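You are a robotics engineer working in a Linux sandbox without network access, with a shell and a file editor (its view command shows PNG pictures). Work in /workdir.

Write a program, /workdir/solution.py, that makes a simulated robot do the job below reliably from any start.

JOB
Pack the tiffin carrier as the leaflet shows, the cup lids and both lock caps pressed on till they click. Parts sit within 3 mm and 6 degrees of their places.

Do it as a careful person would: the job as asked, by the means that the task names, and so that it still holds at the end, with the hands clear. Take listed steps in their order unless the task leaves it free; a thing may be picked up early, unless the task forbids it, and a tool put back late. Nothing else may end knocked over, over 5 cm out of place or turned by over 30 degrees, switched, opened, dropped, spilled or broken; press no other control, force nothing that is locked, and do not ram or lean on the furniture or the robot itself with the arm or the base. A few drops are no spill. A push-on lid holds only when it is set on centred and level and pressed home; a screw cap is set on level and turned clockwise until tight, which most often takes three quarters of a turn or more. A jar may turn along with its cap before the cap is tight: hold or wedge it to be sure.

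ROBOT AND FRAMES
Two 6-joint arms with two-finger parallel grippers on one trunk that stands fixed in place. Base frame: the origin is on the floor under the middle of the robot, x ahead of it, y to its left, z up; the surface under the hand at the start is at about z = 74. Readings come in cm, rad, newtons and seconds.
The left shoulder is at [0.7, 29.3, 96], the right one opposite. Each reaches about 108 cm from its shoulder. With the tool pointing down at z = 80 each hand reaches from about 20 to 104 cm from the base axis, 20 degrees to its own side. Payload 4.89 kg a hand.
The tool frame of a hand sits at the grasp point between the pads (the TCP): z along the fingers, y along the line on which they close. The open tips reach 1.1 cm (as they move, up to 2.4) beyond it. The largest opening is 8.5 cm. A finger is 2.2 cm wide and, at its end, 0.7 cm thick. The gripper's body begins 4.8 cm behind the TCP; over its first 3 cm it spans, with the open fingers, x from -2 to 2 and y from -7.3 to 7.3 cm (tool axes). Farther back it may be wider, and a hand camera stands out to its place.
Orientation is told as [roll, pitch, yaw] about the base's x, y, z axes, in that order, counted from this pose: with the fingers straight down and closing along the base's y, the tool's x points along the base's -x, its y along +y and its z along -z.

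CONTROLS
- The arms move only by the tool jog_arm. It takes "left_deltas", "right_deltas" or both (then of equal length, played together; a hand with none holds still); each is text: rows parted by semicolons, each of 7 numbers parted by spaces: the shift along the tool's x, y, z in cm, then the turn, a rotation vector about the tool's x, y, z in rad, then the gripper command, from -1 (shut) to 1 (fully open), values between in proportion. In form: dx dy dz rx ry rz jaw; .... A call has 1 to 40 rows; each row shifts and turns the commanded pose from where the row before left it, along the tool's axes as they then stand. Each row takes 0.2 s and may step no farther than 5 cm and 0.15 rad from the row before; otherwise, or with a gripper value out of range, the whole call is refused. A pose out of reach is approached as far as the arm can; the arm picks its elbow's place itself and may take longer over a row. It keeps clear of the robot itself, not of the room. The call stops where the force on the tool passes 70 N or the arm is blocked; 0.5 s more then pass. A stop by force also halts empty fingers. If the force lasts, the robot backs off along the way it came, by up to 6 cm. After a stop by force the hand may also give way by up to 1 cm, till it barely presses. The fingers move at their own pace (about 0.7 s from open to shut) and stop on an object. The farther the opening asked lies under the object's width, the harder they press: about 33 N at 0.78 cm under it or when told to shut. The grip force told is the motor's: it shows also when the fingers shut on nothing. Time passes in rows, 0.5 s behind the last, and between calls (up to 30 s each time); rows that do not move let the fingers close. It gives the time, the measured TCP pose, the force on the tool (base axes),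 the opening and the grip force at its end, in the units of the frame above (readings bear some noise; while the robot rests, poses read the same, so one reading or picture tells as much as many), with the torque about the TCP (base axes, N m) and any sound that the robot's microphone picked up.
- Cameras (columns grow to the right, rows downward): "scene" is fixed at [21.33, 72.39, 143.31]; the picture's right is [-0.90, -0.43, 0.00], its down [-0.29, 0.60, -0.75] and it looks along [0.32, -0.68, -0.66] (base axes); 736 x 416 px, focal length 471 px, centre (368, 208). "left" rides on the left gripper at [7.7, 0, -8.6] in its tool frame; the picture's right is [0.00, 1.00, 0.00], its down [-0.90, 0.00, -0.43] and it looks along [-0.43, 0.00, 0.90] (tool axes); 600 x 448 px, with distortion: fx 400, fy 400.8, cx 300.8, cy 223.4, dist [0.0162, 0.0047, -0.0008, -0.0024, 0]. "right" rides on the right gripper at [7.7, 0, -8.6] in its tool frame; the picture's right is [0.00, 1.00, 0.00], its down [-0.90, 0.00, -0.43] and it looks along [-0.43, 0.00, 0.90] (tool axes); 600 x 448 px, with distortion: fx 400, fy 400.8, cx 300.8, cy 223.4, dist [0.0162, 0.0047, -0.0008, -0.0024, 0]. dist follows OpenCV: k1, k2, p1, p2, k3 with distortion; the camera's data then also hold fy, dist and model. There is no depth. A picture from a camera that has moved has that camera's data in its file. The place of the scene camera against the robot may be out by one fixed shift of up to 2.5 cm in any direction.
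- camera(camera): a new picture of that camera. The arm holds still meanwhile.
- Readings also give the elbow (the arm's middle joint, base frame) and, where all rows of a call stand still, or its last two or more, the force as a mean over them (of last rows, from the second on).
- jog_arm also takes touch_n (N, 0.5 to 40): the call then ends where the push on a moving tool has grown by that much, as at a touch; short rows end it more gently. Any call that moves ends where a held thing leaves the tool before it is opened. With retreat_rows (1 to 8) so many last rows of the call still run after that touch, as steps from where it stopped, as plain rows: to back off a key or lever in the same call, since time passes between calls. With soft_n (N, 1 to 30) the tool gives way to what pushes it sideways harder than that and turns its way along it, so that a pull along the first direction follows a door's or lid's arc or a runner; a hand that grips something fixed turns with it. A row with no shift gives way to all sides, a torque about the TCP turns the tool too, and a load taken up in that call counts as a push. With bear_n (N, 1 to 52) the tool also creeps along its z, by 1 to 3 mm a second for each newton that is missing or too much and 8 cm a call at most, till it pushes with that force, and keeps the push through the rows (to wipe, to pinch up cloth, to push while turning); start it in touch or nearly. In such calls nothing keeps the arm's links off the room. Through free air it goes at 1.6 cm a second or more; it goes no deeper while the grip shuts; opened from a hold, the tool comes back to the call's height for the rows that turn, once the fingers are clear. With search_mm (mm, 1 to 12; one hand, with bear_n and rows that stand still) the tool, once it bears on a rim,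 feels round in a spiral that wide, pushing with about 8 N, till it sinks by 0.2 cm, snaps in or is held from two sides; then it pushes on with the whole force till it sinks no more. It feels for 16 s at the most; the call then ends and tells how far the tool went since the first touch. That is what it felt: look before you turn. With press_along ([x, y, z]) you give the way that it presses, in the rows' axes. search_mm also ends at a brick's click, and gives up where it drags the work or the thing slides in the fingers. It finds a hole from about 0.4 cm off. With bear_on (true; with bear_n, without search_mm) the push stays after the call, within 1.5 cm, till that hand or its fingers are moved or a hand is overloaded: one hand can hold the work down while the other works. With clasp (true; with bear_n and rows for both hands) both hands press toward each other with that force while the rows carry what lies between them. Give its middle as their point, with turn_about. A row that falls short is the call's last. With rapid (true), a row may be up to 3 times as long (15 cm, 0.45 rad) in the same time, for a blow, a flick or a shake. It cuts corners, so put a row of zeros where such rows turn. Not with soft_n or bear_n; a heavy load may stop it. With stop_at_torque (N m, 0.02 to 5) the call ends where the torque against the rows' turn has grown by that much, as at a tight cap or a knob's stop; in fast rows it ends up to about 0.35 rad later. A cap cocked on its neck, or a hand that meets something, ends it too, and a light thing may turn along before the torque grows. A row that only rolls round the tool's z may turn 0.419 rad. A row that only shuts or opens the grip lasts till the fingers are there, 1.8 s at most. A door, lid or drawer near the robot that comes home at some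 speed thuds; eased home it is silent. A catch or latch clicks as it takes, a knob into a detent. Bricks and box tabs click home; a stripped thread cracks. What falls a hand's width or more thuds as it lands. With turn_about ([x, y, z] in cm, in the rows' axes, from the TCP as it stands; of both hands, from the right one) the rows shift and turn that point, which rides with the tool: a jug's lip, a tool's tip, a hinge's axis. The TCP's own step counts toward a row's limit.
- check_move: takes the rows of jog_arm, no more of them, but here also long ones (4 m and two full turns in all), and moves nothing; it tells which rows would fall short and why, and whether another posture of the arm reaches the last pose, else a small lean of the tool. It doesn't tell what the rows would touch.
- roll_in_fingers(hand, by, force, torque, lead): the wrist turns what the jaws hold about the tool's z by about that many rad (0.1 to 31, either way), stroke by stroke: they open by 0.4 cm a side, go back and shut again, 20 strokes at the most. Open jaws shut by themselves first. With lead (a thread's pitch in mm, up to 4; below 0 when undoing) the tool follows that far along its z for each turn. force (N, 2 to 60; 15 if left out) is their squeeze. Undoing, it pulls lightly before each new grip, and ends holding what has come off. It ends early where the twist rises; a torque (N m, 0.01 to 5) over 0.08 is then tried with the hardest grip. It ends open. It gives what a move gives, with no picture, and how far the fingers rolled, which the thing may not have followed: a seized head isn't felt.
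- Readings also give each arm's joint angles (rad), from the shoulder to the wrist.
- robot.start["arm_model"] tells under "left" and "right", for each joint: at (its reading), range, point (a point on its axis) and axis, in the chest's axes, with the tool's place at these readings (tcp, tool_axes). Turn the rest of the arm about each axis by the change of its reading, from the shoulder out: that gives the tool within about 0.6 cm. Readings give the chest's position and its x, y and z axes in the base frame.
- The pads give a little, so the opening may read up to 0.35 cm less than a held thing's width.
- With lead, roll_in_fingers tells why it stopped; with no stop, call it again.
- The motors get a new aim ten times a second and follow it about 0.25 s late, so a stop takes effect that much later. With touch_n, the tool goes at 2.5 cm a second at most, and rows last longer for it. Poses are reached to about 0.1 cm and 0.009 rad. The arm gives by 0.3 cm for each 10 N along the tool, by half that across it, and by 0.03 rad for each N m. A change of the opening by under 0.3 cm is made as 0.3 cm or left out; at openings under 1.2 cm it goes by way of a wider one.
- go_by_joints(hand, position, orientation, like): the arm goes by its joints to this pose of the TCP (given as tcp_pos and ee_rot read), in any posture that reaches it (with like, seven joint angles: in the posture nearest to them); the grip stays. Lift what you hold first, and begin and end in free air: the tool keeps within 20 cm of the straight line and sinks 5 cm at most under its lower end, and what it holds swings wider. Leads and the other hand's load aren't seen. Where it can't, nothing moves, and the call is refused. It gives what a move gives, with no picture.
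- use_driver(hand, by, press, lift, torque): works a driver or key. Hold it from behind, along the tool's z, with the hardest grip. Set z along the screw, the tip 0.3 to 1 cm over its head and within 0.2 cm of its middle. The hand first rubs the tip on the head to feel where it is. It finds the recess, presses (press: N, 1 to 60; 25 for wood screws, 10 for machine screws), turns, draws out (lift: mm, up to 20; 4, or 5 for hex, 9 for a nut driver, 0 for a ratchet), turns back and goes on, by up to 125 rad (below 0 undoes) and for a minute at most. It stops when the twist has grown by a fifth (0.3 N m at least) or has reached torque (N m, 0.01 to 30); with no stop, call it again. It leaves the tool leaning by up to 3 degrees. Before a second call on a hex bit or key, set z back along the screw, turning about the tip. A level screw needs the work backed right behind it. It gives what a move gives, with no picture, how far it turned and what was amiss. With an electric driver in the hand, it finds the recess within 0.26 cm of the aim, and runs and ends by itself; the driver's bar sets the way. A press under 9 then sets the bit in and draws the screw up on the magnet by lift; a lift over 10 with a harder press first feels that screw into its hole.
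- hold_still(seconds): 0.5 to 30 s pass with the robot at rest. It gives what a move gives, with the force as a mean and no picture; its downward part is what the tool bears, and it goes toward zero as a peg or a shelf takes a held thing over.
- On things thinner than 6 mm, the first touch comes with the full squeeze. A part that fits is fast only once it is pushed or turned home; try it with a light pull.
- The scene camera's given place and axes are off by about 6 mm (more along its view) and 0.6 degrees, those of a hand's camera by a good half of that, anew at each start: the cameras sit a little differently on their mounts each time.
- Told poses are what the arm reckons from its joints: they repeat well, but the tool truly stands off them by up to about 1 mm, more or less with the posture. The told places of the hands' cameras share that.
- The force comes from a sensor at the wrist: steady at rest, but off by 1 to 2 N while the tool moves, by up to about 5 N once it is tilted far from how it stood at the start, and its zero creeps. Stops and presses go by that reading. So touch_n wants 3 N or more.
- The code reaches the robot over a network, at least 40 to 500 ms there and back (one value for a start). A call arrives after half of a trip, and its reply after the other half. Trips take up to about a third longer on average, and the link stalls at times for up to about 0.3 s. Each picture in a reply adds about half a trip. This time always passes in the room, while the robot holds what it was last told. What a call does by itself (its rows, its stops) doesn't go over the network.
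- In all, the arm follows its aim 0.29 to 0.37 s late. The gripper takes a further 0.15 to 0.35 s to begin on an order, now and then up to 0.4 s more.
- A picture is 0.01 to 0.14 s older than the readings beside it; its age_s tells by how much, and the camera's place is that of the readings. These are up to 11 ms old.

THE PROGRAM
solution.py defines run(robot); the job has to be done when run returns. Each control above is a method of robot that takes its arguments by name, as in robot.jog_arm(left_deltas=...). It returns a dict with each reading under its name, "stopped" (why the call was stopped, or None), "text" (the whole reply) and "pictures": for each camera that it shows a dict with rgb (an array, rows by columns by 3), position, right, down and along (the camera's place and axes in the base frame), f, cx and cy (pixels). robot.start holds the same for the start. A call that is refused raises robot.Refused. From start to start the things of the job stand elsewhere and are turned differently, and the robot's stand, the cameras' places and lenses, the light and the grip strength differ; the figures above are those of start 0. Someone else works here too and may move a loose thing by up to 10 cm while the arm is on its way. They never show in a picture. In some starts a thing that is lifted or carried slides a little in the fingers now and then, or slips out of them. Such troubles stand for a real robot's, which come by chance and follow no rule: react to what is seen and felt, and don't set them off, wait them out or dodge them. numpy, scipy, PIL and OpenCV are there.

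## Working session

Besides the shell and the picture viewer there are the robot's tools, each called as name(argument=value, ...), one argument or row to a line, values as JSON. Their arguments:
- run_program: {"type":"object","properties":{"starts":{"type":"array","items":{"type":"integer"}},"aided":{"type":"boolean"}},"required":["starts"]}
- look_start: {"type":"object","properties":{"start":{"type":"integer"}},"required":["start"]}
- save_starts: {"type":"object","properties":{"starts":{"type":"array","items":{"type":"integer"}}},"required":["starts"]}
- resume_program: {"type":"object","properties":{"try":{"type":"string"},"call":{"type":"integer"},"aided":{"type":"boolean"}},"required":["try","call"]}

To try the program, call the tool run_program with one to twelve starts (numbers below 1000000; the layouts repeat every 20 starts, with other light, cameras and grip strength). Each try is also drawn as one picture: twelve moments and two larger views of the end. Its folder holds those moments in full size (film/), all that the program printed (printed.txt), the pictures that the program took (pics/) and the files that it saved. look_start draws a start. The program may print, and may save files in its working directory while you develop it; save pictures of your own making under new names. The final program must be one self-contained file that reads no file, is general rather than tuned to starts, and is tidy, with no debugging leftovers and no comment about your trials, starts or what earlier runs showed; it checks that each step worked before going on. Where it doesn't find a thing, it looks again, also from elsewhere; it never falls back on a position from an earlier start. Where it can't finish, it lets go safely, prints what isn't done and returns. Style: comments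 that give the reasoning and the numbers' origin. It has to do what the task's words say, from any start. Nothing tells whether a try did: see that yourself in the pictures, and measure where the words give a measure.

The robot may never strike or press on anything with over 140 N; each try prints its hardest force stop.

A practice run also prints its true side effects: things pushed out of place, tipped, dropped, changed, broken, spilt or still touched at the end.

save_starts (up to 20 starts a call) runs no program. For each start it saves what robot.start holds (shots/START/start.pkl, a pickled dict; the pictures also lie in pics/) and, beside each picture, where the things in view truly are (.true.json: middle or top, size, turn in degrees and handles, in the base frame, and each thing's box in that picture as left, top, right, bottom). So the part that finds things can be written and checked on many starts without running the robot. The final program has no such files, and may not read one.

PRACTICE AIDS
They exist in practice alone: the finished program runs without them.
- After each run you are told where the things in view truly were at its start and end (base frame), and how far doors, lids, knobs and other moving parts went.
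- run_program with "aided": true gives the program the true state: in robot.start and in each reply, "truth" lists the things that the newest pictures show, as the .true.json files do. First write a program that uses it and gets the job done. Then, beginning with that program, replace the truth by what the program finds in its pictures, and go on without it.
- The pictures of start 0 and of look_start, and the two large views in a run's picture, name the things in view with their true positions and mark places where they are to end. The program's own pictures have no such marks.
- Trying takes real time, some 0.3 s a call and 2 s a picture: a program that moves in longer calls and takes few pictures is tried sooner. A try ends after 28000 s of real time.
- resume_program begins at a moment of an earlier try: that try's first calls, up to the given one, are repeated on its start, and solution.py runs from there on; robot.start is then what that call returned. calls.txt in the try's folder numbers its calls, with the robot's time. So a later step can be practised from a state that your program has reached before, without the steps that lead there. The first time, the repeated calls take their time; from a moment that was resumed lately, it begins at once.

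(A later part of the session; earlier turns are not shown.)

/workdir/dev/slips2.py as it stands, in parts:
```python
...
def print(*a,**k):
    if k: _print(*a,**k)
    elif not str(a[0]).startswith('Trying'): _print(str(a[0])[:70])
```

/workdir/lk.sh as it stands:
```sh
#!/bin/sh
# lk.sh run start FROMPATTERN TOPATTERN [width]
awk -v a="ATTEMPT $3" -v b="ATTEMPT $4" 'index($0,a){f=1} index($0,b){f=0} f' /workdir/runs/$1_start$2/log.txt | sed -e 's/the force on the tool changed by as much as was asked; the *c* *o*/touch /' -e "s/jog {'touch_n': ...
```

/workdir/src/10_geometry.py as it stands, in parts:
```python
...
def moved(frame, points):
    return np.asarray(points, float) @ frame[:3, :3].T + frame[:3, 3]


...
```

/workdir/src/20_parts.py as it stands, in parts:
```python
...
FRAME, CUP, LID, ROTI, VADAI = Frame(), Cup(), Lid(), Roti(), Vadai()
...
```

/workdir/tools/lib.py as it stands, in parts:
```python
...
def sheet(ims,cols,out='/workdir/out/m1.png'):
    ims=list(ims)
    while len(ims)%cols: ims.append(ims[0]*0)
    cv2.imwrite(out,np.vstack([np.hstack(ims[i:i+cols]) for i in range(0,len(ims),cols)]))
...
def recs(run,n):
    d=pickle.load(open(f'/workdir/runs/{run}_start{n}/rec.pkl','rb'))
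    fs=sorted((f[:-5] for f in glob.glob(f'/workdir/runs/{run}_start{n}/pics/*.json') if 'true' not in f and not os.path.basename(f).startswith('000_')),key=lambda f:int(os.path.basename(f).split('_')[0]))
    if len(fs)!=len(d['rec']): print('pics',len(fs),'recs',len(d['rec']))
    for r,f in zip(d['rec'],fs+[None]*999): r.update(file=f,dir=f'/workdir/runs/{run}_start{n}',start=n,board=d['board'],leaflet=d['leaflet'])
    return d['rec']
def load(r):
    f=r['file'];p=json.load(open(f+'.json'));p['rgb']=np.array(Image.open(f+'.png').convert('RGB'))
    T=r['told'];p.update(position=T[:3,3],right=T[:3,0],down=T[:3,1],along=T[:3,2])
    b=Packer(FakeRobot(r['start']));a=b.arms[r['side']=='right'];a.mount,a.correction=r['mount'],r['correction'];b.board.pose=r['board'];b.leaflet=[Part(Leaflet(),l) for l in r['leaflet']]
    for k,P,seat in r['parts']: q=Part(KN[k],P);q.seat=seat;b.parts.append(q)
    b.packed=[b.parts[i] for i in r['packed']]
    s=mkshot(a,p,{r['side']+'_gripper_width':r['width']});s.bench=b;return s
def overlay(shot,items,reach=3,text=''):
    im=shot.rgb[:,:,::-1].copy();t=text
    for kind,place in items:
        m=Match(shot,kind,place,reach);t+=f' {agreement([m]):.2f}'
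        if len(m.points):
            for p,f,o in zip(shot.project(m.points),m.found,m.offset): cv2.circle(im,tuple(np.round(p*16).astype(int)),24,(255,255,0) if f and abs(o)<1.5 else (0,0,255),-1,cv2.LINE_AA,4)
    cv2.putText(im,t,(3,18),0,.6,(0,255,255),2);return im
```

```bash
cd /workdir; cat src/40_arm*; cat dev/trace.py; cat tools/lib.py
```

```text
# ---------------------------------------------------------------------------- the arms

FULL_OPENING = 8.53
PARKED_Y = 58
SHOULDERS = {"left": np.array([6.0, 42.0, 96.0]), "right": np.array([6.0, -42.0, 96.0])}  # about which the arms swing
FELL_SHORT = "it fell short"


def posture(side, tools):
    """Solves the arm for many tool poses. The lengths are those of robot.start["arm_model"].

    Gives the span that upper arm and forearm have to bridge (they add up to 81.7), the last
    joint's angle and the arm's bearing (both rad), and points along wrist and forearm.
    """
    shoulder, sign = SHOULDERS[side], 1 if side == "left" else -1
    tool_x, tool_z = tools[:, :3, 0], tools[:, :3, 2]
    wrist = tools[:, :3, 3] - 24.2 * tool_z
    east, north = (wrist - shoulder)[:, :2].T
    bearing = np.arctan2(north, east) + sign * np.arcsin(np.minimum(13.4 / np.hypot(east, north), 1))
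    out = np.c_[np.cos(bearing), np.sin(bearing), 0 * bearing]
    across = np.cross(UP, out)
    link = unit(np.cross(tool_z, across))
    bend = wrist - 10 * link
    forearm_end = bend + 13.4 * sign * across
    span = length(forearm_end - shoulder, axis=1)
    rise = np.arcsin((forearm_end - shoulder)[:, 2] / span) + np.arccos(
        np.clip((42.5 ** 2 + span ** 2 - 39.2 ** 2) / (2 * 42.5 * span), -1, 1))
    elbow = shoulder + 42.5 * (out * np.cos(rise)[:, None] + np.outer(np.sin(rise), UP))
    roll = np.arctan2((np.cross(tool_x, link) * tool_z).sum(1), -(tool_x * link).sum(1))
    links = [wrist + 5 * tool_z, wrist, wrist - 2 * tool_z, bend - 2 * link, bend + 3 * link,
             (bend + forearm_end) / 2] + [forearm_end + f * (elbow - forearm_end) for f in np.arange(0, 0.7, 0.15)]
    return span, roll, bearing, np.stack(links, 1)


def reachable(side, tools, longest=80.7):
    """True for poses with the elbow neither stretched nor folded, the wrist off its stop at 3.05 rad
    and the hand clear of where the other one is parked."""
    span, roll, _, _ = posture(side, tools)
    across = tools[:, 1, 3] * (-1 if side == "left" else 1)
    return (span < longest) & (span > 25) & (abs(roll) < 2.95) & (across < PARKED_Y - 24)


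def glide(side, start, end, step, ease=False):
    """Tool poses from start (left out) to end, at most `step` cm and 1.8 * step degrees apart.

    The turn is split into a spin about the vertical and a lean, so a level load stays level, and
    the spin goes round the way that keeps the wrist off its stop.
    """
    change = end[:3, :3] @ start[:3, :3].T
    quaternion = Rotation.from_matrix(change).as_quat()
    spin = 2 * math.atan2(quaternion[2], quaternion[3])
    lean = Rotation.from_matrix(turn("z", -math.degrees(spin))[:3, :3] @ change).as_rotvec()
    _, roll, bearing, _ = posture(side, np.array([start, end]))
    spin += 2 * math.pi * round((np.diff(bearing - roll)[0] - spin) / (2 * math.pi))
    travel = end[:3, 3] - start[:3, 3]
    count = max(1, math.ceil(max(length(travel), math.degrees(math.hypot(spin, length(lean))) / 1.8) / step))
    weights = np.r_[0.25, 0.6, np.ones(count - 1), 0.6, 0.25] if ease and count > 1 else np.ones(count)
    share = np.cumsum(weights)[:, None] / weights.sum()
    tools = np.tile(np.eye(4), (len(share), 1, 1))
    tools[:, :3, :3] = (Rotation.from_rotvec(share * (0, 0, spin))
                        * Rotation.from_rotvec(share * lean)).as_matrix() @ start[:3, :3]
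    tools[:, :3, 3] = start[:3, 3] + share * travel
    return tools


def told_camera(picture):
    left, _, right = np.linalg.svd(np.c_[picture["right"], picture["down"], picture["along"]])
    return pose(left @ right, picture["position"])


class Arm:
    """One arm with its gripper and camera.

    The tool's pose is taken from the camera's told pose whenever there is a picture, so that
    what the camera measures and where the tool is sent share one frame.
    """

    def __init__(self, robot, side):
        self.robot, self.side = robot, side
        self.reply = robot.start
        self.offset = np.zeros(3)       # tool by the camera minus tool by the readings
        self.aim = self.felt_pose()
        self.mount = inverse(self.aim) @ told_camera(robot.start["pictures"][side])
        self.correction = np.eye(4)     # the true camera in the told camera's frame
        self.tint = np.zeros(2)         # what light and camera add to the two ratios of colours
        self.opening = FULL_OPENING     # as last asked
        self.load = None                # the part in the fingers
        self.hold = None                # its pose in the tool frame
        self.width = None               # its width between the pads
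        self.clicked = False            # set whenever a snap is heard

    def reading(self, name):
        return self.reply[f"{self.side}_{name}"]

    def felt_pose(self):
        attitude = Rotation.from_euler("xyz", self.reading("ee_rot")).as_matrix() @ DOWN[:3, :3]
        return pose(attitude, np.add(self.reading("tcp_pos"), self.offset))

    def follow(self, tools, **options):
        """Sends the tool through these poses, a row each. Gives the reason of a stop, or None."""
        for first in range(0, len(tools), 38):
            batch, rows = list(tools[first:first + 38]), []
            if first + 38 < len(tools):
                batch += [batch[-1]] * 2  # the arm catches up, or its lag would pass for falling short
            for tool in batch:
                row = np.r_[untwist(inverse(self.aim) @ tool), 2 * self.opening / FULL_OPENING - 1]
                rows.append(" ".join(f"{value:.5f}" for value in row))
                self.aim = tool
            try:
                self.reply = self.robot.jog_arm(**{f"{self.side}_deltas": "; ".join(rows)}, **options)
            except self.robot.Refused as refusal:
                self.shoot()  # tells where the tool has stayed
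                raise Setback(f"a move was refused: {refusal}") from refusal
            self.clicked |= any(sound in str(self.reply.get("heard")) for sound in ("snap", "click"))
            stopped = self.reply["stopped"]
            if stopped:
                self.aim = self.felt_pose()
                if "left the tool" not in stopped:
                    return stopped
                if self.load:
                    raise Slipped(f"the {self.load.kind.name} slipped out of the fingers")
                # Only a pressed part was left, so the move goes on from the row at which it stopped.
                row = first + np.argmin([gap_between(tool, self.aim) for tool in tools[first:first + 38]])
                return self.follow(self.path_to(tools[row], 1.0) + list(tools[row + 1:]), **options)
            # The arm goes as far as it can without a word. The next rows count from where the tool really is.
            if "bear_n" not in options and length(self.felt_pose()[:3, 3] - self.aim[:3, 3]) > 0.6:
                self.aim = self.felt_pose()
                return FELL_SHORT
        return None

    def path_to(self, tool, step):
        return list(glide(self.side, self.aim, tool, step))

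    def feel_to(self, tool, force=4.0):
        """Moves till the tool is there or something pushes back. Gives the way that is left.

        Rows of 1.2 mm at the end keep the overshoot of a stop, which takes 0.3 s, under 2 mm or 6 N.
        """
        way = tool[:3, 3] - self.aim[:3, 3]
        near = shift(*(-unit(way) * min(1.4, length(way)))) @ tool
        tools = self.path_to(near, 0.5) + list(glide(self.side, near, tool, 0.12))
        stopped = self.follow(tools + [tool], touch_n=force)
        if stopped == FELL_SHORT:
            raise Setback(f"the {self.side} arm was stopped: {stopped}")
        return np.dot(tool[:3, 3] - self.aim[:3, 3], unit(way)) if stopped else 0.0

    def bear(self, tools, force, way):
        """Pushes along a way with this force while the tool goes through these poses."""
        self.follow(tools, bear_n=force, press_along=list(np.dot(way, self.aim[:3, :3])))

    def ease_off(self, by):
        """Takes a push back, by as much as the arm has given, and learns where the tool has got to."""
        free = shift(z=by) @ self.aim
        self.follow(self.path_to(free, 0.7) + [free] * 2)
        self.aim = self.felt_pose()

    def move(self, *waypoints, step=4.0):
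        """A move through free air. Two rows of rest at its end let the arm settle."""
        corners = [self.aim, *waypoints]
        tools = [tool for start, end in zip(corners, waypoints)
                 for tool in glide(self.side, start, end, step, ease=True)]
        stopped = self.follow(tools + [corners[-1]] * 2)
        if stopped:
            raise Setback(f"the {self.side} arm was stopped: {stopped}")

    def grip(self, opening):
        """Asks for an opening. Two more rows cover the 0.4 s by which the gripper may start late."""
        self.opening = min(opening, FULL_OPENING)
        self.follow([self.aim] * 3)

    def holds(self, kind):
        """Whether the fingers press on something of the right width. Empty, they read 0.2 N at most."""
        forces = [self.reading("gripper_force")]
        for _ in range(3 * kind.soft):  # single readings scatter by 0.35 N
            self.reply = self.robot.hold_still(seconds=0.5)
            forces.append(self.reading("gripper_force"))
        return (np.mean(forces) > (0.45 if kind.soft else 6)
                and abs(self.reading("gripper_width") - self.width) < min(0.55, 0.7 * self.width))

    def close_on(self, kind, width):
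        """Takes hold of a part. False where the fingers don't find it.

        Asked for over a millimetre less than they meet, the jaws drive with 20 N, which would dent
        soft food. So that is approached by 0.6 mm at a time and held with about 1 N. The jaws make
        no change under 3 mm, hence each try starts from a wider opening.
        """
        self.width = width
        for opening in np.arange(width + 0.12, width - 0.5, -0.06) if kind.soft else [max(0, width - kind.squeeze)]:
            if kind.soft:
                self.grip(opening + 0.4)
            self.grip(opening)
            if self.holds(kind):
                return True
        return False

    def shoot(self):
        picture = self.robot.camera(camera=self.side)["pictures"][self.side]
        self.aim = told_camera(picture) @ inverse(self.mount)
        self.offset = self.aim[:3, 3] - self.reading("tcp_pos")
        return Shot(picture, self)

    def viewpoint(self, target, distance, yaw, pitch):
        """The tool pose that shows the target just above the picture's middle, clear of the fingers."""
        attitude = turn("z", yaw) @ turn("y", pitch) @ DOWN
        seen_at = moved(attitude @ self.mount, distance * unit(np.array([0, -0.08, 1])))
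        return shift(*(np.asarray(target) - seen_at)) @ attitude


# ---- dev tail
import pickle,time,traceback
np.set_printoptions(suppress=True,precision=2,linewidth=200)
REC=[];LOGF=open('log.txt','w');STATE=dict(n=0,t=0,truth=[])
def log(*a): print(f"[{STATE['n']} {STATE['t']:.0f}s]",*a,file=LOGF,flush=True)
class Proxy:
    def __init__(s,r): s._r=r;s.start=r.start;s.Refused=r.Refused
    def __getattr__(s,name):
        f=getattr(s._r,name)
        def g(**k):
            STATE['n']+=1;r=f(**k);STATE['t']=r.get('t',STATE['t'])
            if name=='camera': STATE['truth']=r.get('truth') or [];STATE['cam']=STATE['n']
            side='left' if 'left_deltas' in k else 'right'
            if r.get('stopped') or r.get('heard') or 'bear_n' in k: log('   jog',{a:b for a,b in k.items() if a in('touch_n','bear_n')},str(r.get('stopped'))[:90],r.get('heard'),'tcp',r.get(side+'_tcp_pos'),'F',r.get(side+'_contact_force'),'w',r.get(side+'_gripper_width'))
            return r
        return g
TN={'frame':'frame','green tier':'green','cream tier':'cream','pink tier':'pink','dhal cup':'dhal','cup lid':'lid','roti parcel':'roti','vadai':'vadai','cover':'cover','handle':'handle','lock cap':'cap'}
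def terr(kind,P):
    m=moved(P,kind.middle) if kind is not FRAME else moved(P,(0,0,9.45));c=[t for t in STATE['truth'] if TN[kind.name] in t['name']]
    if not c: return ''
    t=min(c,key=lambda t:length(m-t['centre']));return f"err{m-t['centre']} tilt {tilt_of(P):.0f}/{t['tilt']}"+(f" dyaw {(yaw_of(P)-t['yaw']+45)%90-45:.1f}" if kind.spin==180 else '')
def vec(T): v=untwist(T);return f"{v[:3]}{np.round(np.degrees(v[3:]),1)}"
_shoot=Arm.shoot
def shoot(self):
    s=_shoot(self);b=STATE['b']
    REC.append(dict(n=STATE['cam'],side=self.side,told=s.told,mount=self.mount.copy(),correction=self.correction,width=self.reading('gripper_width'),load=self.load and self.load.kind.name,hold=self.hold,truth=STATE['truth'],
      parts=[(p.kind.name,p.pose,p.seat) for p in b.parts],packed=[b.parts.index(p) for p in b.packed],where=[f.name for f in traceback.extract_stack()][-6:-1]))
    return s
Arm.shoot=shoot
def wrap(cls,name,before=None,after=None):
    f=getattr(cls,name)
    def g(self,*a,**k):
        x=before(self,*a,**k) if before else None
        try: r=f(self,*a,**k)
        except Setback as e: log('  !',name,e);raise
        if after: after(self,r,x,*a,**k)
        return r
    setattr(cls,name,g)
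_agree=agreement
def agreement(m,within=1.5): STATE['score']=_agree(m,within);STATE['share']=sum(len(x.points) for x in m);return STATE['score']
wrap(Packer,'attempt',lambda s,k,seat: log('ATTEMPT',k.name,seat[:3,3]))
wrap(Packer,'carry',lambda s,p: log(' carry',p.arm.side,f'cost {p.cost:.1f} g{p.grasp.cost:.1f} pick {p.pick.cost:.1f}/{p.pick.opening:.2f} put {p.put.cost:.1f}/{p.put.opening:.2f} lean {angle_between(p.pick.tool[:3,2],(0,0,-1)):.0f},{angle_between(p.put.tool[:3,2],(0,0,-1)):.0f}','to',(p.put.tool@inverse(p.grasp.tool))[:3,3]))
wrap(Packer,'pick',None,lambda s,r,x,p: log('  picked w',p.arm.reading('gripper_width'),'gf',p.arm.reading('gripper_force')))
wrap(Packer,'check_hold',lambda s,a:a.hold,lambda s,r,x,a: log('  hold',vec(pose(position=-(x@shift(*a.load.kind.middle))[:3,3])@a.hold@inverse(x)@pose(position=(x@shift(*a.load.kind.middle))[:3,3])),'sc %.2f'%_agree([Match(Shot0(r),a.load.kind,r.tool@a.hold,3)]),'was',terr(a.load.kind,r.tool@x),'now',terr(a.load.kind,r.tool@a.hold)))
def Shot0(s):
    import copy;c=copy.copy(s);c.load=None;return c
wrap(Packer,'fit_carrier',lambda s,*a:s.frame.pose,lambda s,r,x,*a: log('  carrier','sc %.2f n %d'%(STATE['score'],STATE['share']),'d',s.frame.pose[:3,3]-x[:3,3],'%.1f'%(yaw_of(s.frame.pose)-yaw_of(x)),terr(FRAME,s.frame.pose)))
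wrap(Packer,'measure',None,lambda s,r,x,p,shots: log('  measure',p.kind.name,None if r is None else f'{moved(r,p.kind.middle)} sc {_agree([Match(q,p.kind,r,3) for q in shots]):.2f} tilt {tilt_of(r):.0f} '+terr(p.kind,r)))
wrap(Packer,'sits',None,lambda s,r,x,p,seat: log('  sits',r,moved(inverse(s.frame.pose),p.middle)-moved(seat,p.kind.middle)))
wrap(Arm,'feel_to',None,lambda s,r,x,*a: r and log('   left %.2f'%r))
wrap(Packer,'search',lambda s,k,*a: s.missing(k) and log(' search',k.name))
wrap(Arm,'holds',None,lambda s,r,x,k: (k.soft or not r) and log('   holds',r,'asked %.2f'%s.opening,s.reading('gripper_width'),s.reading('gripper_force')))
for _n in('coax','press','unload','put_down','find_carrier','plan_relay'): wrap(Packer,_n,lambda s,*a,_n=_n: log(' ',_n))
_init=Packer.__init__
def init(self,robot): STATE['b']=self;_init(self,robot)
Packer.__init__=init
_run=run
def run(robot):
    t0=time.time()
    try: _run(Proxy(robot))
    except Exception as e: log(traceback.format_exc());print('CRASH',repr(e)[:100])
    finally:
        b=STATE['b'];pickle.dump(dict(rec=REC,board=b.board.pose,leaflet=[l.pose for l in b.leaflet]),open('rec.pkl','wb'));log('real',round(time.time()-t0))
def _tt(n):
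    c=[t for t in STATE['truth'] if n in t['name']];return np.array(c[0]['centre']) if c else np.full(3,np.nan)
wrap(Packer,'seat_on_rods',None,lambda s,r,x,arm,tier,seat: log('  rods sc %.2f'%STATE['score'],'off',s.frame.pose[:2,:2]@r[:2,3],'%.1f'%yaw_of(r),'true',(_tt(TN[tier.kind.name])-_tt('frame'))[:2]))
import sys,glob,pickle,time,os
import numpy as np, cv2
np.set_printoptions(suppress=True,precision=2,linewidth=200)
for _f in sorted(glob.glob('/workdir/src/*.py')): exec(compile(open(_f).read(),_f,'exec'))
class FakeRobot:
    def __init__(s,n): s.start=pickle.load(open(f'/workdir/shots/{n%20}/start.pkl','rb'))
def mkshot(arm,picture,reply):
    arm.reply=reply;arm.aim=told_camera(picture)@inverse(arm.mount);s=Shot(picture,arm);s.rgb=picture['rgb'];return s
def survey_of(n):
    f=glob.glob(f'/workdir/runs/01[01]_start{n}/survey.pkl')[0];r=FakeRobot(n);arms={h:Arm(r,h) for h in('left','right')}
    return arms,[mkshot(arms[d['side']],d['picture'],d['reply']) for d in pickle.load(open(f,'rb'))]
def draw(shot,kind,place,S=450,reach=3,half=None,text=''):
    m=Match(shot,kind,place,reach);uv=shot.project(m.points) if len(m.points) else shot.project(moved(place,kind.body))
    c=(uv.min(0)+uv.max(0))/2;h=half or (uv.max(0)-uv.min(0)).max()/2+10;k=S/2/h
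    M=np.array([[k,0,S/2-k*c[0]],[0,k,S/2-k*c[1]]]);im=cv2.warpAffine(shot.rgb[:,:,::-1],M,(S,S),flags=cv2.INTER_CUBIC)
    for p,f,o in zip(uv,m.found,m.offset): cv2.circle(im,tuple(np.round((M@[*p,1])*16).astype(int)),24,(255,255,0) if f and abs(o)<1.5 else (0,0,255),-1,cv2.LINE_AA,4)
    cv2.putText(im,f'{text} {kind.name} {agreement([m]):.2f}',(3,14),0,.5,(0,255,255));return im
def sheet(ims,cols,out='/workdir/out/m1.png'):
    ims=list(ims)
    while len(ims)%cols: ims.append(ims[0]*0)
    cv2.imwrite(out,np.vstack([np.hstack(ims[i:i+cols]) for i in range(0,len(ims),cols)]))
TN={'frame':'frame','green tier':'green','cream tier':'cream','pink tier':'pink','dhal cup':'dhal','cup lid':'lid','roti parcel':'roti','vadai':'vadai','cover':'cover','handle':'handle','lock cap':'cap'}
_he=pickle.load(open('/workdir/out/he2.pkl','rb'));_r0=FakeRobot(0);ARMS0={h:Arm(_r0,h) for h in('left','right')}
for _h in ARMS0:
    ARMS0[_h].correction=twist(_he[_h]);ARMS0[_h].mount=pose(Rotation.from_euler('ZXY',[90,-25.52,0],degrees=True).as_matrix(),[7.71,0,-8.58])
def old(f):
    f=glob.glob(f'/workdir/runs/00*_start0/{f}.pkl')[-1];d=pickle.load(open(f,'rb'))
    h=d.get('hand') or ('left' if any(k in f for k in ('cream','green','cups','roti')) else 'right')
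    return mkshot(ARMS0[h],d,d.get('reply') if 'hand' in d else {h+'_gripper_width':8.53})
def looks_of(n,run='012'):
    d=pickle.load(open(glob.glob(f'/workdir/runs/{run}_start{n}/looks.pkl')[0],'rb'));r=FakeRobot(n);arms={h:Arm(r,h) for h in('left','right')}
    for h,(m,c) in d['arms'].items(): arms[h].mount,arms[h].correction=m,c
    K={k.name:k for k in KINDS}
    for l in d['looks']:
        l['kind']=K[l['kind']];l['truth']=[t for s in l['shots'] for t in (s['truth'] or [])];l['shots']=[mkshot(arms[s['side']],s['picture'],s['reply']) for s in l['shots']]
    return d
import json
from PIL import Image
KN={k.name:k for k in KINDS}
def recs(run,n):
    d=pickle.load(open(f'/workdir/runs/{run}_start{n}/rec.pkl','rb'))
    fs=sorted((f[:-5] for f in glob.glob(f'/workdir/runs/{run}_start{n}/pics/*.json') if 'true' not in f and not os.path.basename(f).startswith('000_')),key=lambda f:int(os.path.basename(f).split('_')[0]))
    if len(fs)!=len(d['rec']): print('pics',len(fs),'recs',len(d['rec']))
    for r,f in zip(d['rec'],fs+[None]*999): r.update(file=f,dir=f'/workdir/runs/{run}_start{n}',start=n,board=d['board'],leaflet=d['leaflet'])
    return d['rec']
def load(r):
    f=r['file'];p=json.load(open(f+'.json'));p['rgb']=np.array(Image.open(f+'.png').convert('RGB'))
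    T=r['told'];p.update(position=T[:3,3],right=T[:3,0],down=T[:3,1],along=T[:3,2])
    b=Packer(FakeRobot(r['start']));a=b.arms[r['side']=='right'];a.mount,a.correction=r['mount'],r['correction'];b.board.pose=r['board'];b.leaflet=[Part(Leaflet(),l) for l in r['leaflet']]
    for k,P,seat in r['parts']: q=Part(KN[k],P);q.seat=seat;b.parts.append(q)
    b.packed=[b.parts[i] for i in r['packed']]
    s=mkshot(a,p,{r['side']+'_gripper_width':r['width']});s.bench=b;return s
def overlay(shot,items,reach=3,text=''):
    im=shot.rgb[:,:,::-1].copy();t=text
    for kind,place in items:
        m=Match(shot,kind,place,reach);t+=f' {agreement([m]):.2f}'
        if len(m.points):
            for p,f,o in zip(shot.project(m.points),m.found,m.offset): cv2.circle(im,tuple(np.round(p*16).astype(int)),24,(255,255,0) if f and abs(o)<1.5 else (0,0,255),-1,cv2.LINE_AA,4)
    cv2.putText(im,t,(3,18),0,.6,(0,255,255),2);return im
```

```bash
cd /workdir; ./lk.sh 043 305 "dhal cup" zzz 140 | head -90; ls runs/043_start305 runs/043_start305/pics | head -30; ls runs/043_start305/pics | wc -l
```

```text
[86 253s] ATTEMPT dhal cup [0. -3.29 1.8]
[90 264s] measure dhal cup [51.65 21.12 76.45] sc 0.98 tilt 0 err[-0.05 0.02 -0.05] tilt 0/0
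[90 264s] carry left cost 1.9 g0.0 pick 0.0/6.40 put 1.9/5.70 lean 0,0 to [73.23 3.7 76.67]
[97 283s] picked w 4.97 gf 18.4
[98 289s] jog {} stopped in row 25 (left: the held thing left the tool; the commanded pose is now the tcp [75.4, 11.54, 89.74] F [0.0, 0.3, 
[106 310s] measure dhal cup None
[110 324s] measure dhal cup None
[110 324s] search dhal cup
[114 333s] ! carry the dhal cup was not where it was expected
[114 333s] ! attempt the dhal cup was not where it was expected
[114 333s] ATTEMPT dhal cup [0. -3.29 1.8]
[118 346s] measure dhal cup [48.14 43.54 76.22] sc 0.89 tilt 24 err[-0.06 0.04 -0.08] tilt 24/25
[118 346s] plan_relay
[118 346s] carry left cost 1.8 g1.5 pick 0.2/6.40 put 0.0/6.40 lean 7,18 to [52.33 22.14 75.]
[125 368s] picked w 4.93 gf 17.7
[125 368s] put_down
[127 374s] hold [0.03 0.02 -0.06][-0. 0. 0.] sc 0.88 was err[-0.08 0.06 -0.11] tilt 0/1 now err[-0.09 0.08 -0.04] tilt 0/1
[129 381s] row 20 (left: touch tcp [53.18, 21.88, 78.45] F [0.1, 0.0, 0.9] w 4.93
[129 381s] left 0.33
[132 386s] ATTEMPT dhal cup [0. -3.29 1.8]
[132 386s] find_carrier
[137 405s] carrier sc 0.86 n 383 d [-0.11 -0.1 0.1] 0.4 err[-0.11 -0.02 0.02] tilt 0/0 dyaw 0.2
[141 414s] measure dhal cup [52.39 22.07 76.51] sc 0.94 tilt 0 err[-0.11 -0.03 0.01] tilt 0/0
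[141 414s] carry right cost 1.9 g0.0 pick 0.0/6.40 put 1.9/5.70 lean 0,0 to [73.11 3.63 76.77]
[148 433s] picked w 4.97 gf 17.6
[150 441s] hold [0. -0.02 -0.][0. 0. 0.] sc 0.84 was err[-0.1 0.01 -0.02] tilt 0/0 now err[-0.1 -0.01 -0.02] tilt 0/0
[150 441s] carrier sc 0.91 n 143 d [0.02 -0.01 -0.] 0.0 err[-0.09 -0.03 0.02] tilt 0/0 dyaw 0.2
[152 448s] row 20 (right: touch tcp [73.29, 3.68, 80.32] F [0.1, 0.3, 0.6] w 4.97
[152 448s] left 0.31
[160 467s] measure dhal cup [73.14 3.66 78.32] sc 0.85 tilt 0 err[-0.16 -0.04 0.02] tilt 0/0
[160 467s] carrier sc 0.69 n 361 d [-0.02 0. 0.02] -0.0 err[-0.11 -0.03 0.04] tilt 0/0 dyaw 0.2
[160 467s] sits True [0.13 0.04 0.03]
[160 467s] ATTEMPT dhal cup [0. 3.29 1.8]
[164 479s] measure dhal cup None
[168 487s] measure dhal cup None
[168 487s] search dhal cup
[172 496s] ! attempt the dhal cup was not where it was expected
[172 496s] ATTEMPT dhal cup [0. 3.29 1.8]
[178 516s] measure dhal cup None
[182 524s] measure dhal cup None
[182 524s] search dhal cup
[186 532s] ! attempt the dhal cup was not where it was expected
[186 532s] ATTEMPT dhal cup [0. 3.29 1.8]
[186 532s] find_carrier
[190 543s] carrier sc 0.92 n 208 d [0.1 0.07 0.] -0.4 err[-0.01 0.04 0.04] tilt 0/0 dyaw -0.2
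[194 552s] measure dhal cup None
[198 560s] measure dhal cup None
[198 560s] search dhal cup
[202 568s] ! attempt the dhal cup was not where it was expected
[202 568s] ATTEMPT dhal cup [0. 3.29 1.8]
[206 582s] measure dhal cup None
[210 594s] measure dhal cup None
[210 594s] search dhal cup
[214 602s] ! attempt the dhal cup was not where it was expected
[214 602s] ATTEMPT dhal cup [0. 3.29 1.8]
[218 613s] measure dhal cup None
[222 621s] measure dhal cup None
[222 621s] search dhal cup
[251 682s] ! attempt the dhal cup was not where it was expected
[251 682s] ATTEMPT dhal cup [0. 3.29 1.8]
[256 715s] measure dhal cup None
[260 723s] measure dhal cup None
[260 723s] search dhal cup
[289 784s] ! attempt the dhal cup was not where it was expected
[289 784s] ATTEMPT dhal cup [0. 3.29 1.8]
[293 815s] measure dhal cup None
[297 822s] measure dhal cup None
[297 822s] search dhal cup
[327 887s] ! attempt the dhal cup was not where it was expected
[327 887s] ATTEMPT dhal cup [0. 3.29 1.8]
[331 916s] measure dhal cup None
[335 924s] measure dhal cup None
[335 924s] search dhal cup
[365 990s] ! attempt the dhal cup was not where it was expected
[365 990s] ATTEMPT dhal cup [0. 3.29 1.8]
[370 1033s] measure dhal cup None
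[374 1046s] measure dhal cup None
[374 1046s] search dhal cup
[403 1108s] ! attempt the dhal cup was not where it was expected
[403 1108s] ATTEMPT dhal cup [0. 3.29 1.8]
[408 1138s] measure dhal cup None
[412 1146s] measure dhal cup None
[412 1146s] search dhal cup
[441 1207s] ! attempt the dhal cup was not where it was expected
[441 1207s] ATTEMPT dhal cup [0. 3.29 1.8]
[445 1234s] measure dhal cup None
[449 1241s] measure dhal cup None
[449 1241s] search dhal cup
[479 1306s] ! attempt the dhal cup was not where it was expected
[479 1306s] ATTEMPT dhal cup [0. 3.29 1.8]
runs/043_start305:
calls.txt
film
film.png
log.txt
pics
printed.txt
rec.pkl
solution.py

runs/043_start305/pics:
000_left.json
000_left.png
000_right.json
000_right.png
000_scene.json
000_scene.png
004_left.json
004_left.png
006_left.json
006_left.png
009_left.json
009_left.png
011_left.json
011_left.png
014_left.json
014_left.png
016_left.json
016_left.png
020_right.json
624
```

```bash
cd /workdir; export OMP_NUM_THREADS=1; cat > tools/z1.py <<'EOF'
exec(open('/workdir/tools/lib.py').read())
R=recs('043',305)
ims=[]
for r in R:
    if 99<=r['n']<=114 or 160<r['n']<=172:
        s=load(r);t=[t for t in r['truth'] if 'dhal' in t['name']]
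        print(r['n'],r['where'][-3:],[(x['centre'],x['tilt']) for x in t if abs(x['centre'][1]-18)<3],[ (p[0],np.round(moved(p[1],CUP.middle),1)) for p in r['parts'] if p[0]=='dhal cup' and p[2] is None])
        ims.append(cv2.resize(overlay(s,[],text=str(r['n'])),(400,299)))
sheet(ims[:12],4)
EOF
python tools/z1.py
```

```text
104 ['find', 'view_twice', 'view'] [([74.9, 18.2, 77.0], 180)] [('dhal cup', array([75.3, 11.6, 76.5])), ('dhal cup', array([48.2, 43.6, 76.3]))]
106 ['find', 'view_twice', 'view'] [([74.9, 18.2, 77.0], 180)] [('dhal cup', array([75.3, 11.6, 76.5])), ('dhal cup', array([48.2, 43.6, 76.3]))]
108 ['find', 'view_twice', 'view'] [([74.9, 18.2, 77.0], 180)] [('dhal cup', array([75.3, 11.6, 76.5])), ('dhal cup', array([48.2, 43.6, 76.3]))]
110 ['find', 'view_twice', 'view'] [([74.9, 18.2, 77.0], 180)] [('dhal cup', array([75.3, 11.6, 76.5])), ('dhal cup', array([48.2, 43.6, 76.3]))]
112 ['search', 'view_twice', 'view'] [([74.9, 18.2, 77.0], 180)] [('dhal cup', array([48.2, 43.6, 76.3]))]
114 ['search', 'view_twice', 'view'] [([74.9, 18.2, 77.0], 180)] [('dhal cup', array([48.2, 43.6, 76.3]))]
162 ['find', 'view_twice', 'view'] [([74.9, 18.2, 77.0], 180)] [('dhal cup', array([49.8, -2.5, 77.4]))]
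164 ['find', 'view_twice', 'view'] [([74.9, 18.2, 77.0], 180)] [('dhal cup', array([49.8, -2.5, 77.4]))]
166 ['find', 'view_twice', 'view'] [([74.9, 18.2, 77.0], 180)] [('dhal cup', array([49.8, -2.5, 77.4]))]
168 ['find', 'view_twice', 'view'] [([74.9, 18.2, 77.0], 180)] [('dhal cup', array([49.8, -2.5, 77.4]))]
170 ['search', 'view_twice', 'view'] [([74.9, 18.2, 77.0], 180)] []
172 ['search', 'view_twice', 'view'] [([74.9, 18.2, 77.0], 180)] []
```

View /workdir/out/m1.png

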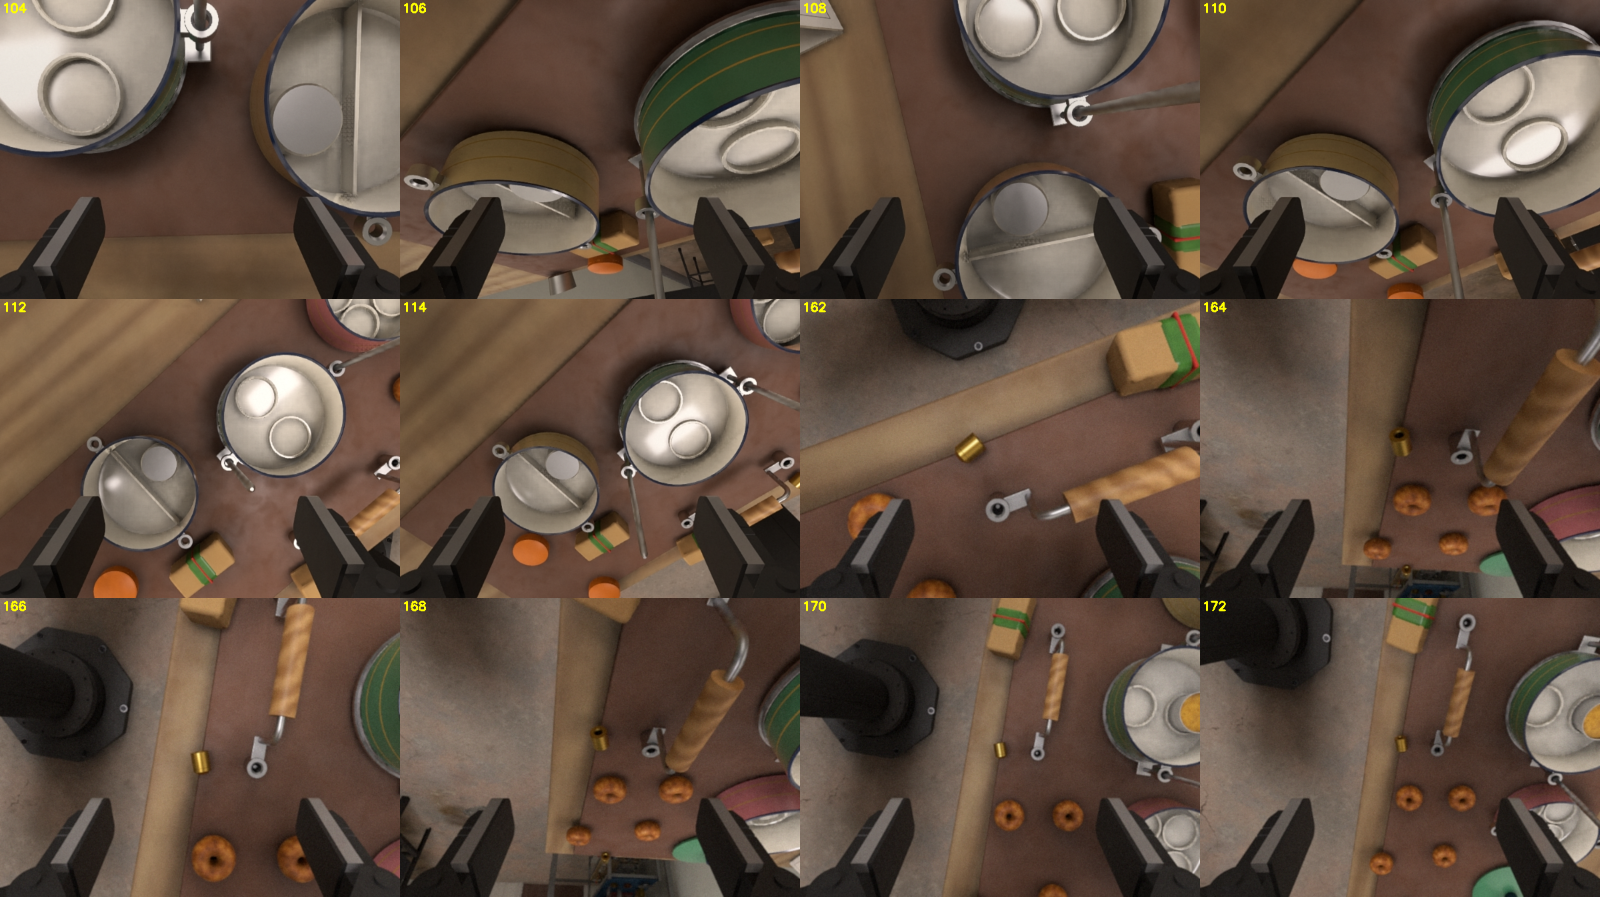

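```bash
cd /workdir; export OMP_NUM_THREADS=1; cat tools/sl.py; cat dev/slips2.py; ls runs | sed 's/_start.*//' | uniq -c | tail -24 | tr '\n' ' '; python tools/fe.py 043
```

```text
import sys,re,glob,pickle,numpy as np,os
np.set_printoptions(suppress=True,precision=0)
TN={'green':'green','cream':'cream','pink':'pink','dhal':'dhal','cup':'lid','roti':'roti','vadai':'vadai','cover':'cover','handle':'handle','lock':'cap'};O=[];N=0
for run in sys.argv[1:]:
  for d in sorted(glob.glob(f'/workdir/runs/{run}_start*')):
    if not os.path.exists(d+'/rec.pkl'): continue
    N+=1;L=open(d+'/log.txt').read().split('\n');R=pickle.load(open(d+'/rec.pkl','rb'))['rec'];k=None;at0=None
    for i,l in enumerate(L):
        m=re.match(r'\[(\d+) ',l)
        if not m: continue
        n=int(m.group(1));arr=lambda s:np.array([float(x) for x in s.replace(',',' ').split()])
        if 'ATTEMPT' in l: k=l.split()[3]
        if re.search(r'measure [a-z ]*\[',l): at0=arr(re.search(r'measure [a-z ]*\[([^]]*)\]',l).group(1))
        if k and at0 is not None and 'left the tool' in l and ('!' in L[i+1] or 'measure' in L[i+1]):
            at=arr(re.search(r'tcp \[([^]]*)\]',l).group(1));T=[t for r in R if n<r['n']<n+20 for t in r['truth'] if TN[k] in t['name'] or (k=='lock' and 'lock' in t['name'])];T=sorted(T,key=lambda t:np.linalg.norm(t['centre'][:2]-at[:2]))
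            O.append((k,f"{os.path.basename(d)[:3]}/{d.split('start')[1]} d{np.linalg.norm((at-at0)[:2]):.0f} h{at[2]-at0[2]:.0f}"+(f" t{T[0]['tilt']}" if T else '')))
print(N,'runs')
for k in TN: print(k,' | '.join(s for kk,s in O if kk==k))

# ---- injected drops at lift-off or on the way (after trace.py); PROB is set by the file before
INJ=dict(rng=None,seen=set(),rows=None)
_pick2=Packer.pick
def pick2(self,plan):
    INJ['rows']=None
    rng=INJ['rng']=INJ['rng'] or np.random.default_rng(SEED+int(abs(self.arms[0].mount[0,3])*1e7+abs(self.arms[1].correction[0,3])*1e7)%1000000)
    key=len(self.packed);hit=key not in INJ['seen'] and rng.random()<PROB.get(plan.part.kind.name,0);INJ['seen'].add(key);early=rng.random()<.5
    if hit and early: INJ['rows']=rng.uniform(.6,1)
    _pick2(self,plan)
    if hit and not early: INJ['rows']=rng.uniform(.1,.8)
Packer.pick=pick2
_follow=Arm.follow
def follow(self,tools,**o):
    if self.load and not o and len(tools)>6 and INJ['rows'] is not None:
        k=max(1,int(INJ['rows']*len(tools)));INJ['rows']=None
        _follow(self,tools[:k]);kind=self.load.kind;load=self.load;self.load=None;self.grip(self.width+1.2);self.load=load
        log('=== DROP',kind.name,'at',moved(self.aim@self.hold,kind.middle),'from frame',moved(inverse(STATE['b'].frame.pose),moved(self.aim@self.hold,kind.middle)))
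        raise Slipped(f'(test) {kind.name} dropped')
    return _follow(self,tools,**o)
Arm.follow=follow
_print=print
def print(*a,**k):
    if k: _print(*a,**k)
    elif not str(a[0]).startswith('Trying'): _print(str(a[0])[:70])
      1 015       1 016       1 017       4 018       8 019      12 020       1 021       1 022       6 023      12 024       8 030       8 031       8 032      12 033      12 034      12 035       1 036       1 037       1 038       1 039       6 040      12 041      12 042      12 043 dhal 22 frame mean 0.13 [0.18 0.19 0.2  0.22 0.23 0.23] host mean 0.07 [0.1  0.1  0.11 0.13 0.13 0.15] []
roti 22 frame mean 0.11 [0.15 0.15 0.16 0.16 0.19 0.19] host mean 0.11 [0.15 0.16 0.16 0.17 0.19 0.2 ] []
vadai 44 frame mean 0.12 [0.21 0.23 0.24 0.27 0.29 0.3 ] host mean 0.11 [0.2  0.2  0.2  0.24 0.25 0.28] ['043/304', '043/309']
green 12 frame mean 0.09 [0.1  0.1  0.14 0.14 0.14 0.14] host mean 0.09 [0.1  0.1  0.14 0.14 0.14 0.14] []
cream 11 frame mean 0.09 [0.1  0.1  0.1  0.1  0.14 0.14] host mean 0.09 [0.1  0.1  0.1  0.1  0.14 0.14] []
pink 11 frame mean 0.09 [0.1  0.1  0.1  0.1  0.1  0.14] host mean 0.09 [0.1  0.1  0.1  0.1  0.1  0.14] []
cover 11 frame mean 0.06 [0.1 0.1 0.1 0.1 0.1 0.1] host mean 0.06 [0.1 0.1 0.1 0.1 0.1 0.1] []
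handle 11 frame mean 0.09 [0.1  0.1  0.1  0.1  0.14 0.14] host mean 0.09 [0.1  0.1  0.1  0.1  0.14 0.14] []
```

```bash
cd /workdir; export OMP_NUM_THREADS=1; python tools/sl.py 019 020 023 024 034 035 041 042 043; for s in 304 309; do echo == $s; ./lk.sh 043 $s vadai cover 130 | grep -E "ATTEMPT|sits|carry|!" | head -40; done
```

```text
98 runs
green 034/227 d7 h7 t0
cream 043/316 d7 h7 t0
pink 035/223 d5 h25 t0
dhal 019/9 d0 h7 t0 | 020/7 d0 h19 t0 | 024/40 d0 h7 t0 | 034/227 d5 h11 t0 | 035/230 d0 h7 t0 | 035/230 d0 h11 t0 | 042/295 d19 h18 t0 | 042/299 d36 h12 t86 | 043/305 d26 h13 t180 | 043/317 d9 h13 t0
cup 019/11 d9 h24 t180 | 042/280 d0 h13 t0 | 042/298 d32 h11 t150
roti 034/220 d34 h15 t0 | 034/222 d0 h8 t0 | 035/234 d0 h8 t0 | 041/268 d0 h12 t0 | 042/280 d0 h8 t0 | 043/310 d20 h16 t0 | 043/316 d0 h8 t0
vadai 
cover 020/2 d22 h26 t0 | 020/2 d0 h6 t0 | 020/2 d0 h7 t0 | 024/25 d0 h5 t0 | 041/265 d0 h7 t0 | 042/293 d15 h13 t0
handle 034/223 d1 h9 t84 | 041/263 d0 h9 t0
lock 024/11 d13 h8 | 024/11 d1 h5 | 024/11 d0 h14 | 024/14 d0 h22 | 024/40 d1 h7 | 024/40 d0 h19 | 024/7 d1 h29 t0 | 034/225 d56 h11 | 034/229 d1 h7 | 034/229 d0 h6 | 035/234 d9 h11 | 035/234 d0 h7 | 035/234 d1 h6 | 035/238 d11 h11 t90 | 041/262 d7 h9 | 041/263 d0 h11 | 041/264 d3 h10 | 041/265 d1 h6 t0 | 042/291 d1 h11 t90 | 042/291 d12 h6 t0 | 043/301 d17 h15 | 043/303 d25 h11 | 043/310 d19 h11
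== 304
[335 851s] ATTEMPT vadai [-2.61 -2.61 11.2]
[339 868s] carry right cost 4.2 g0.5 pick 0.1/5.55 put 3.6/4.85 lean 6,6 to [80.62 -3.77 86.76]
[378 938s] sits True [0.02 -0.02 -0.09]
[378 938s] ATTEMPT vadai [-2.61 2.61 11.2]
[382 954s] carry right cost 4.4 g0.5 pick 0.0/5.55 put 3.9/4.85 lean 6,6 to [79.76 -8.93 86.75]
[421 1026s] sits True [0.12 0.06 -0.12]
[421 1026s] ATTEMPT vadai [2.61 -2.61 11.2]
[426 1048s] carry right cost 4.7 g0.5 pick 0.3/5.55 put 3.9/4.85 lean 26,6 to [75.5 -2.94 86.81]
[461 1125s] sits True [0.1 -0.06 0.02]
[461 1125s] ATTEMPT vadai [2.61 2.61 11.2]
[466 1145s] carry right cost 4.2 g0.5 pick 0.1/5.55 put 3.6/4.85 lean 25,6 to [74.64 -8.08 86.81]
[505 1219s] sits True [0.09 0.2 -0.12]
[505 1219s] ATTEMPT vadai [-2.61 -2.61 11.2]
[509 1229s] sits True [-0. 0.06 -0.07]
[509 1229s] ATTEMPT vadai [-2.61 2.61 11.2]
[513 1239s] sits True [0.11 0.07 -0.14]
[513 1239s] ATTEMPT vadai [2.61 -2.61 11.2]
[518 1259s] sits True [0.12 -0.06 0.01]
== 309
[305 823s] ATTEMPT vadai [-2.61 -2.61 11.2]
[309 839s] carry left cost 4.3 g0.5 pick 0.0/5.55 put 3.8/4.85 lean 6,6 to [73.18 10.84 86.53]
[349 916s] sits True [-0.17 -0.09 -0.03]
[349 916s] ATTEMPT vadai [-2.61 2.61 11.2]
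[353 932s] carry left cost 5.0 g0.5 pick 0.1/5.55 put 4.4/4.85 lean 6,6 to [73.24 16.08 86.55]
[388 1009s] sits True [0.06 0.01 -0.07]
[388 1009s] ATTEMPT vadai [2.61 -2.61 11.2]
[392 1024s] carry left cost 5.3 g0.5 pick 1.1/5.55 put 3.7/4.85 lean 6,6 to [78.38 10.8 86.56]
[437 1110s] sits True [0.03 -0.15 -0.11]
[437 1110s] ATTEMPT vadai [2.61 2.61 11.2]
[441 1124s] carry left cost 5.7 g1.0 pick 0.9/5.55 put 3.8/4.85 lean 32,12 to [78.48 15.99 86.57]
[487 1219s] sits True [0.23 0.06 -0.12]
[487 1219s] ATTEMPT vadai [-2.61 -2.61 11.2]
[492 1239s] sits False [-0.21 -0.08 -0.11]
[492 1239s] carry left cost 10.5 g6.0 pick 4.0/5.55 put 0.6/4.85 lean 12,12 to [73.17 10.81 86.57]
[537 1326s] sits True [0.02 -0.05 -0.08]
[537 1326s] ATTEMPT vadai [-2.61 2.61 11.2]
[541 1337s] sits True [0.06 0.02 -0.09]
[541 1337s] ATTEMPT vadai [2.61 -2.61 11.2]
[545 1347s] sits True [0.07 -0.11 -0.04]
```

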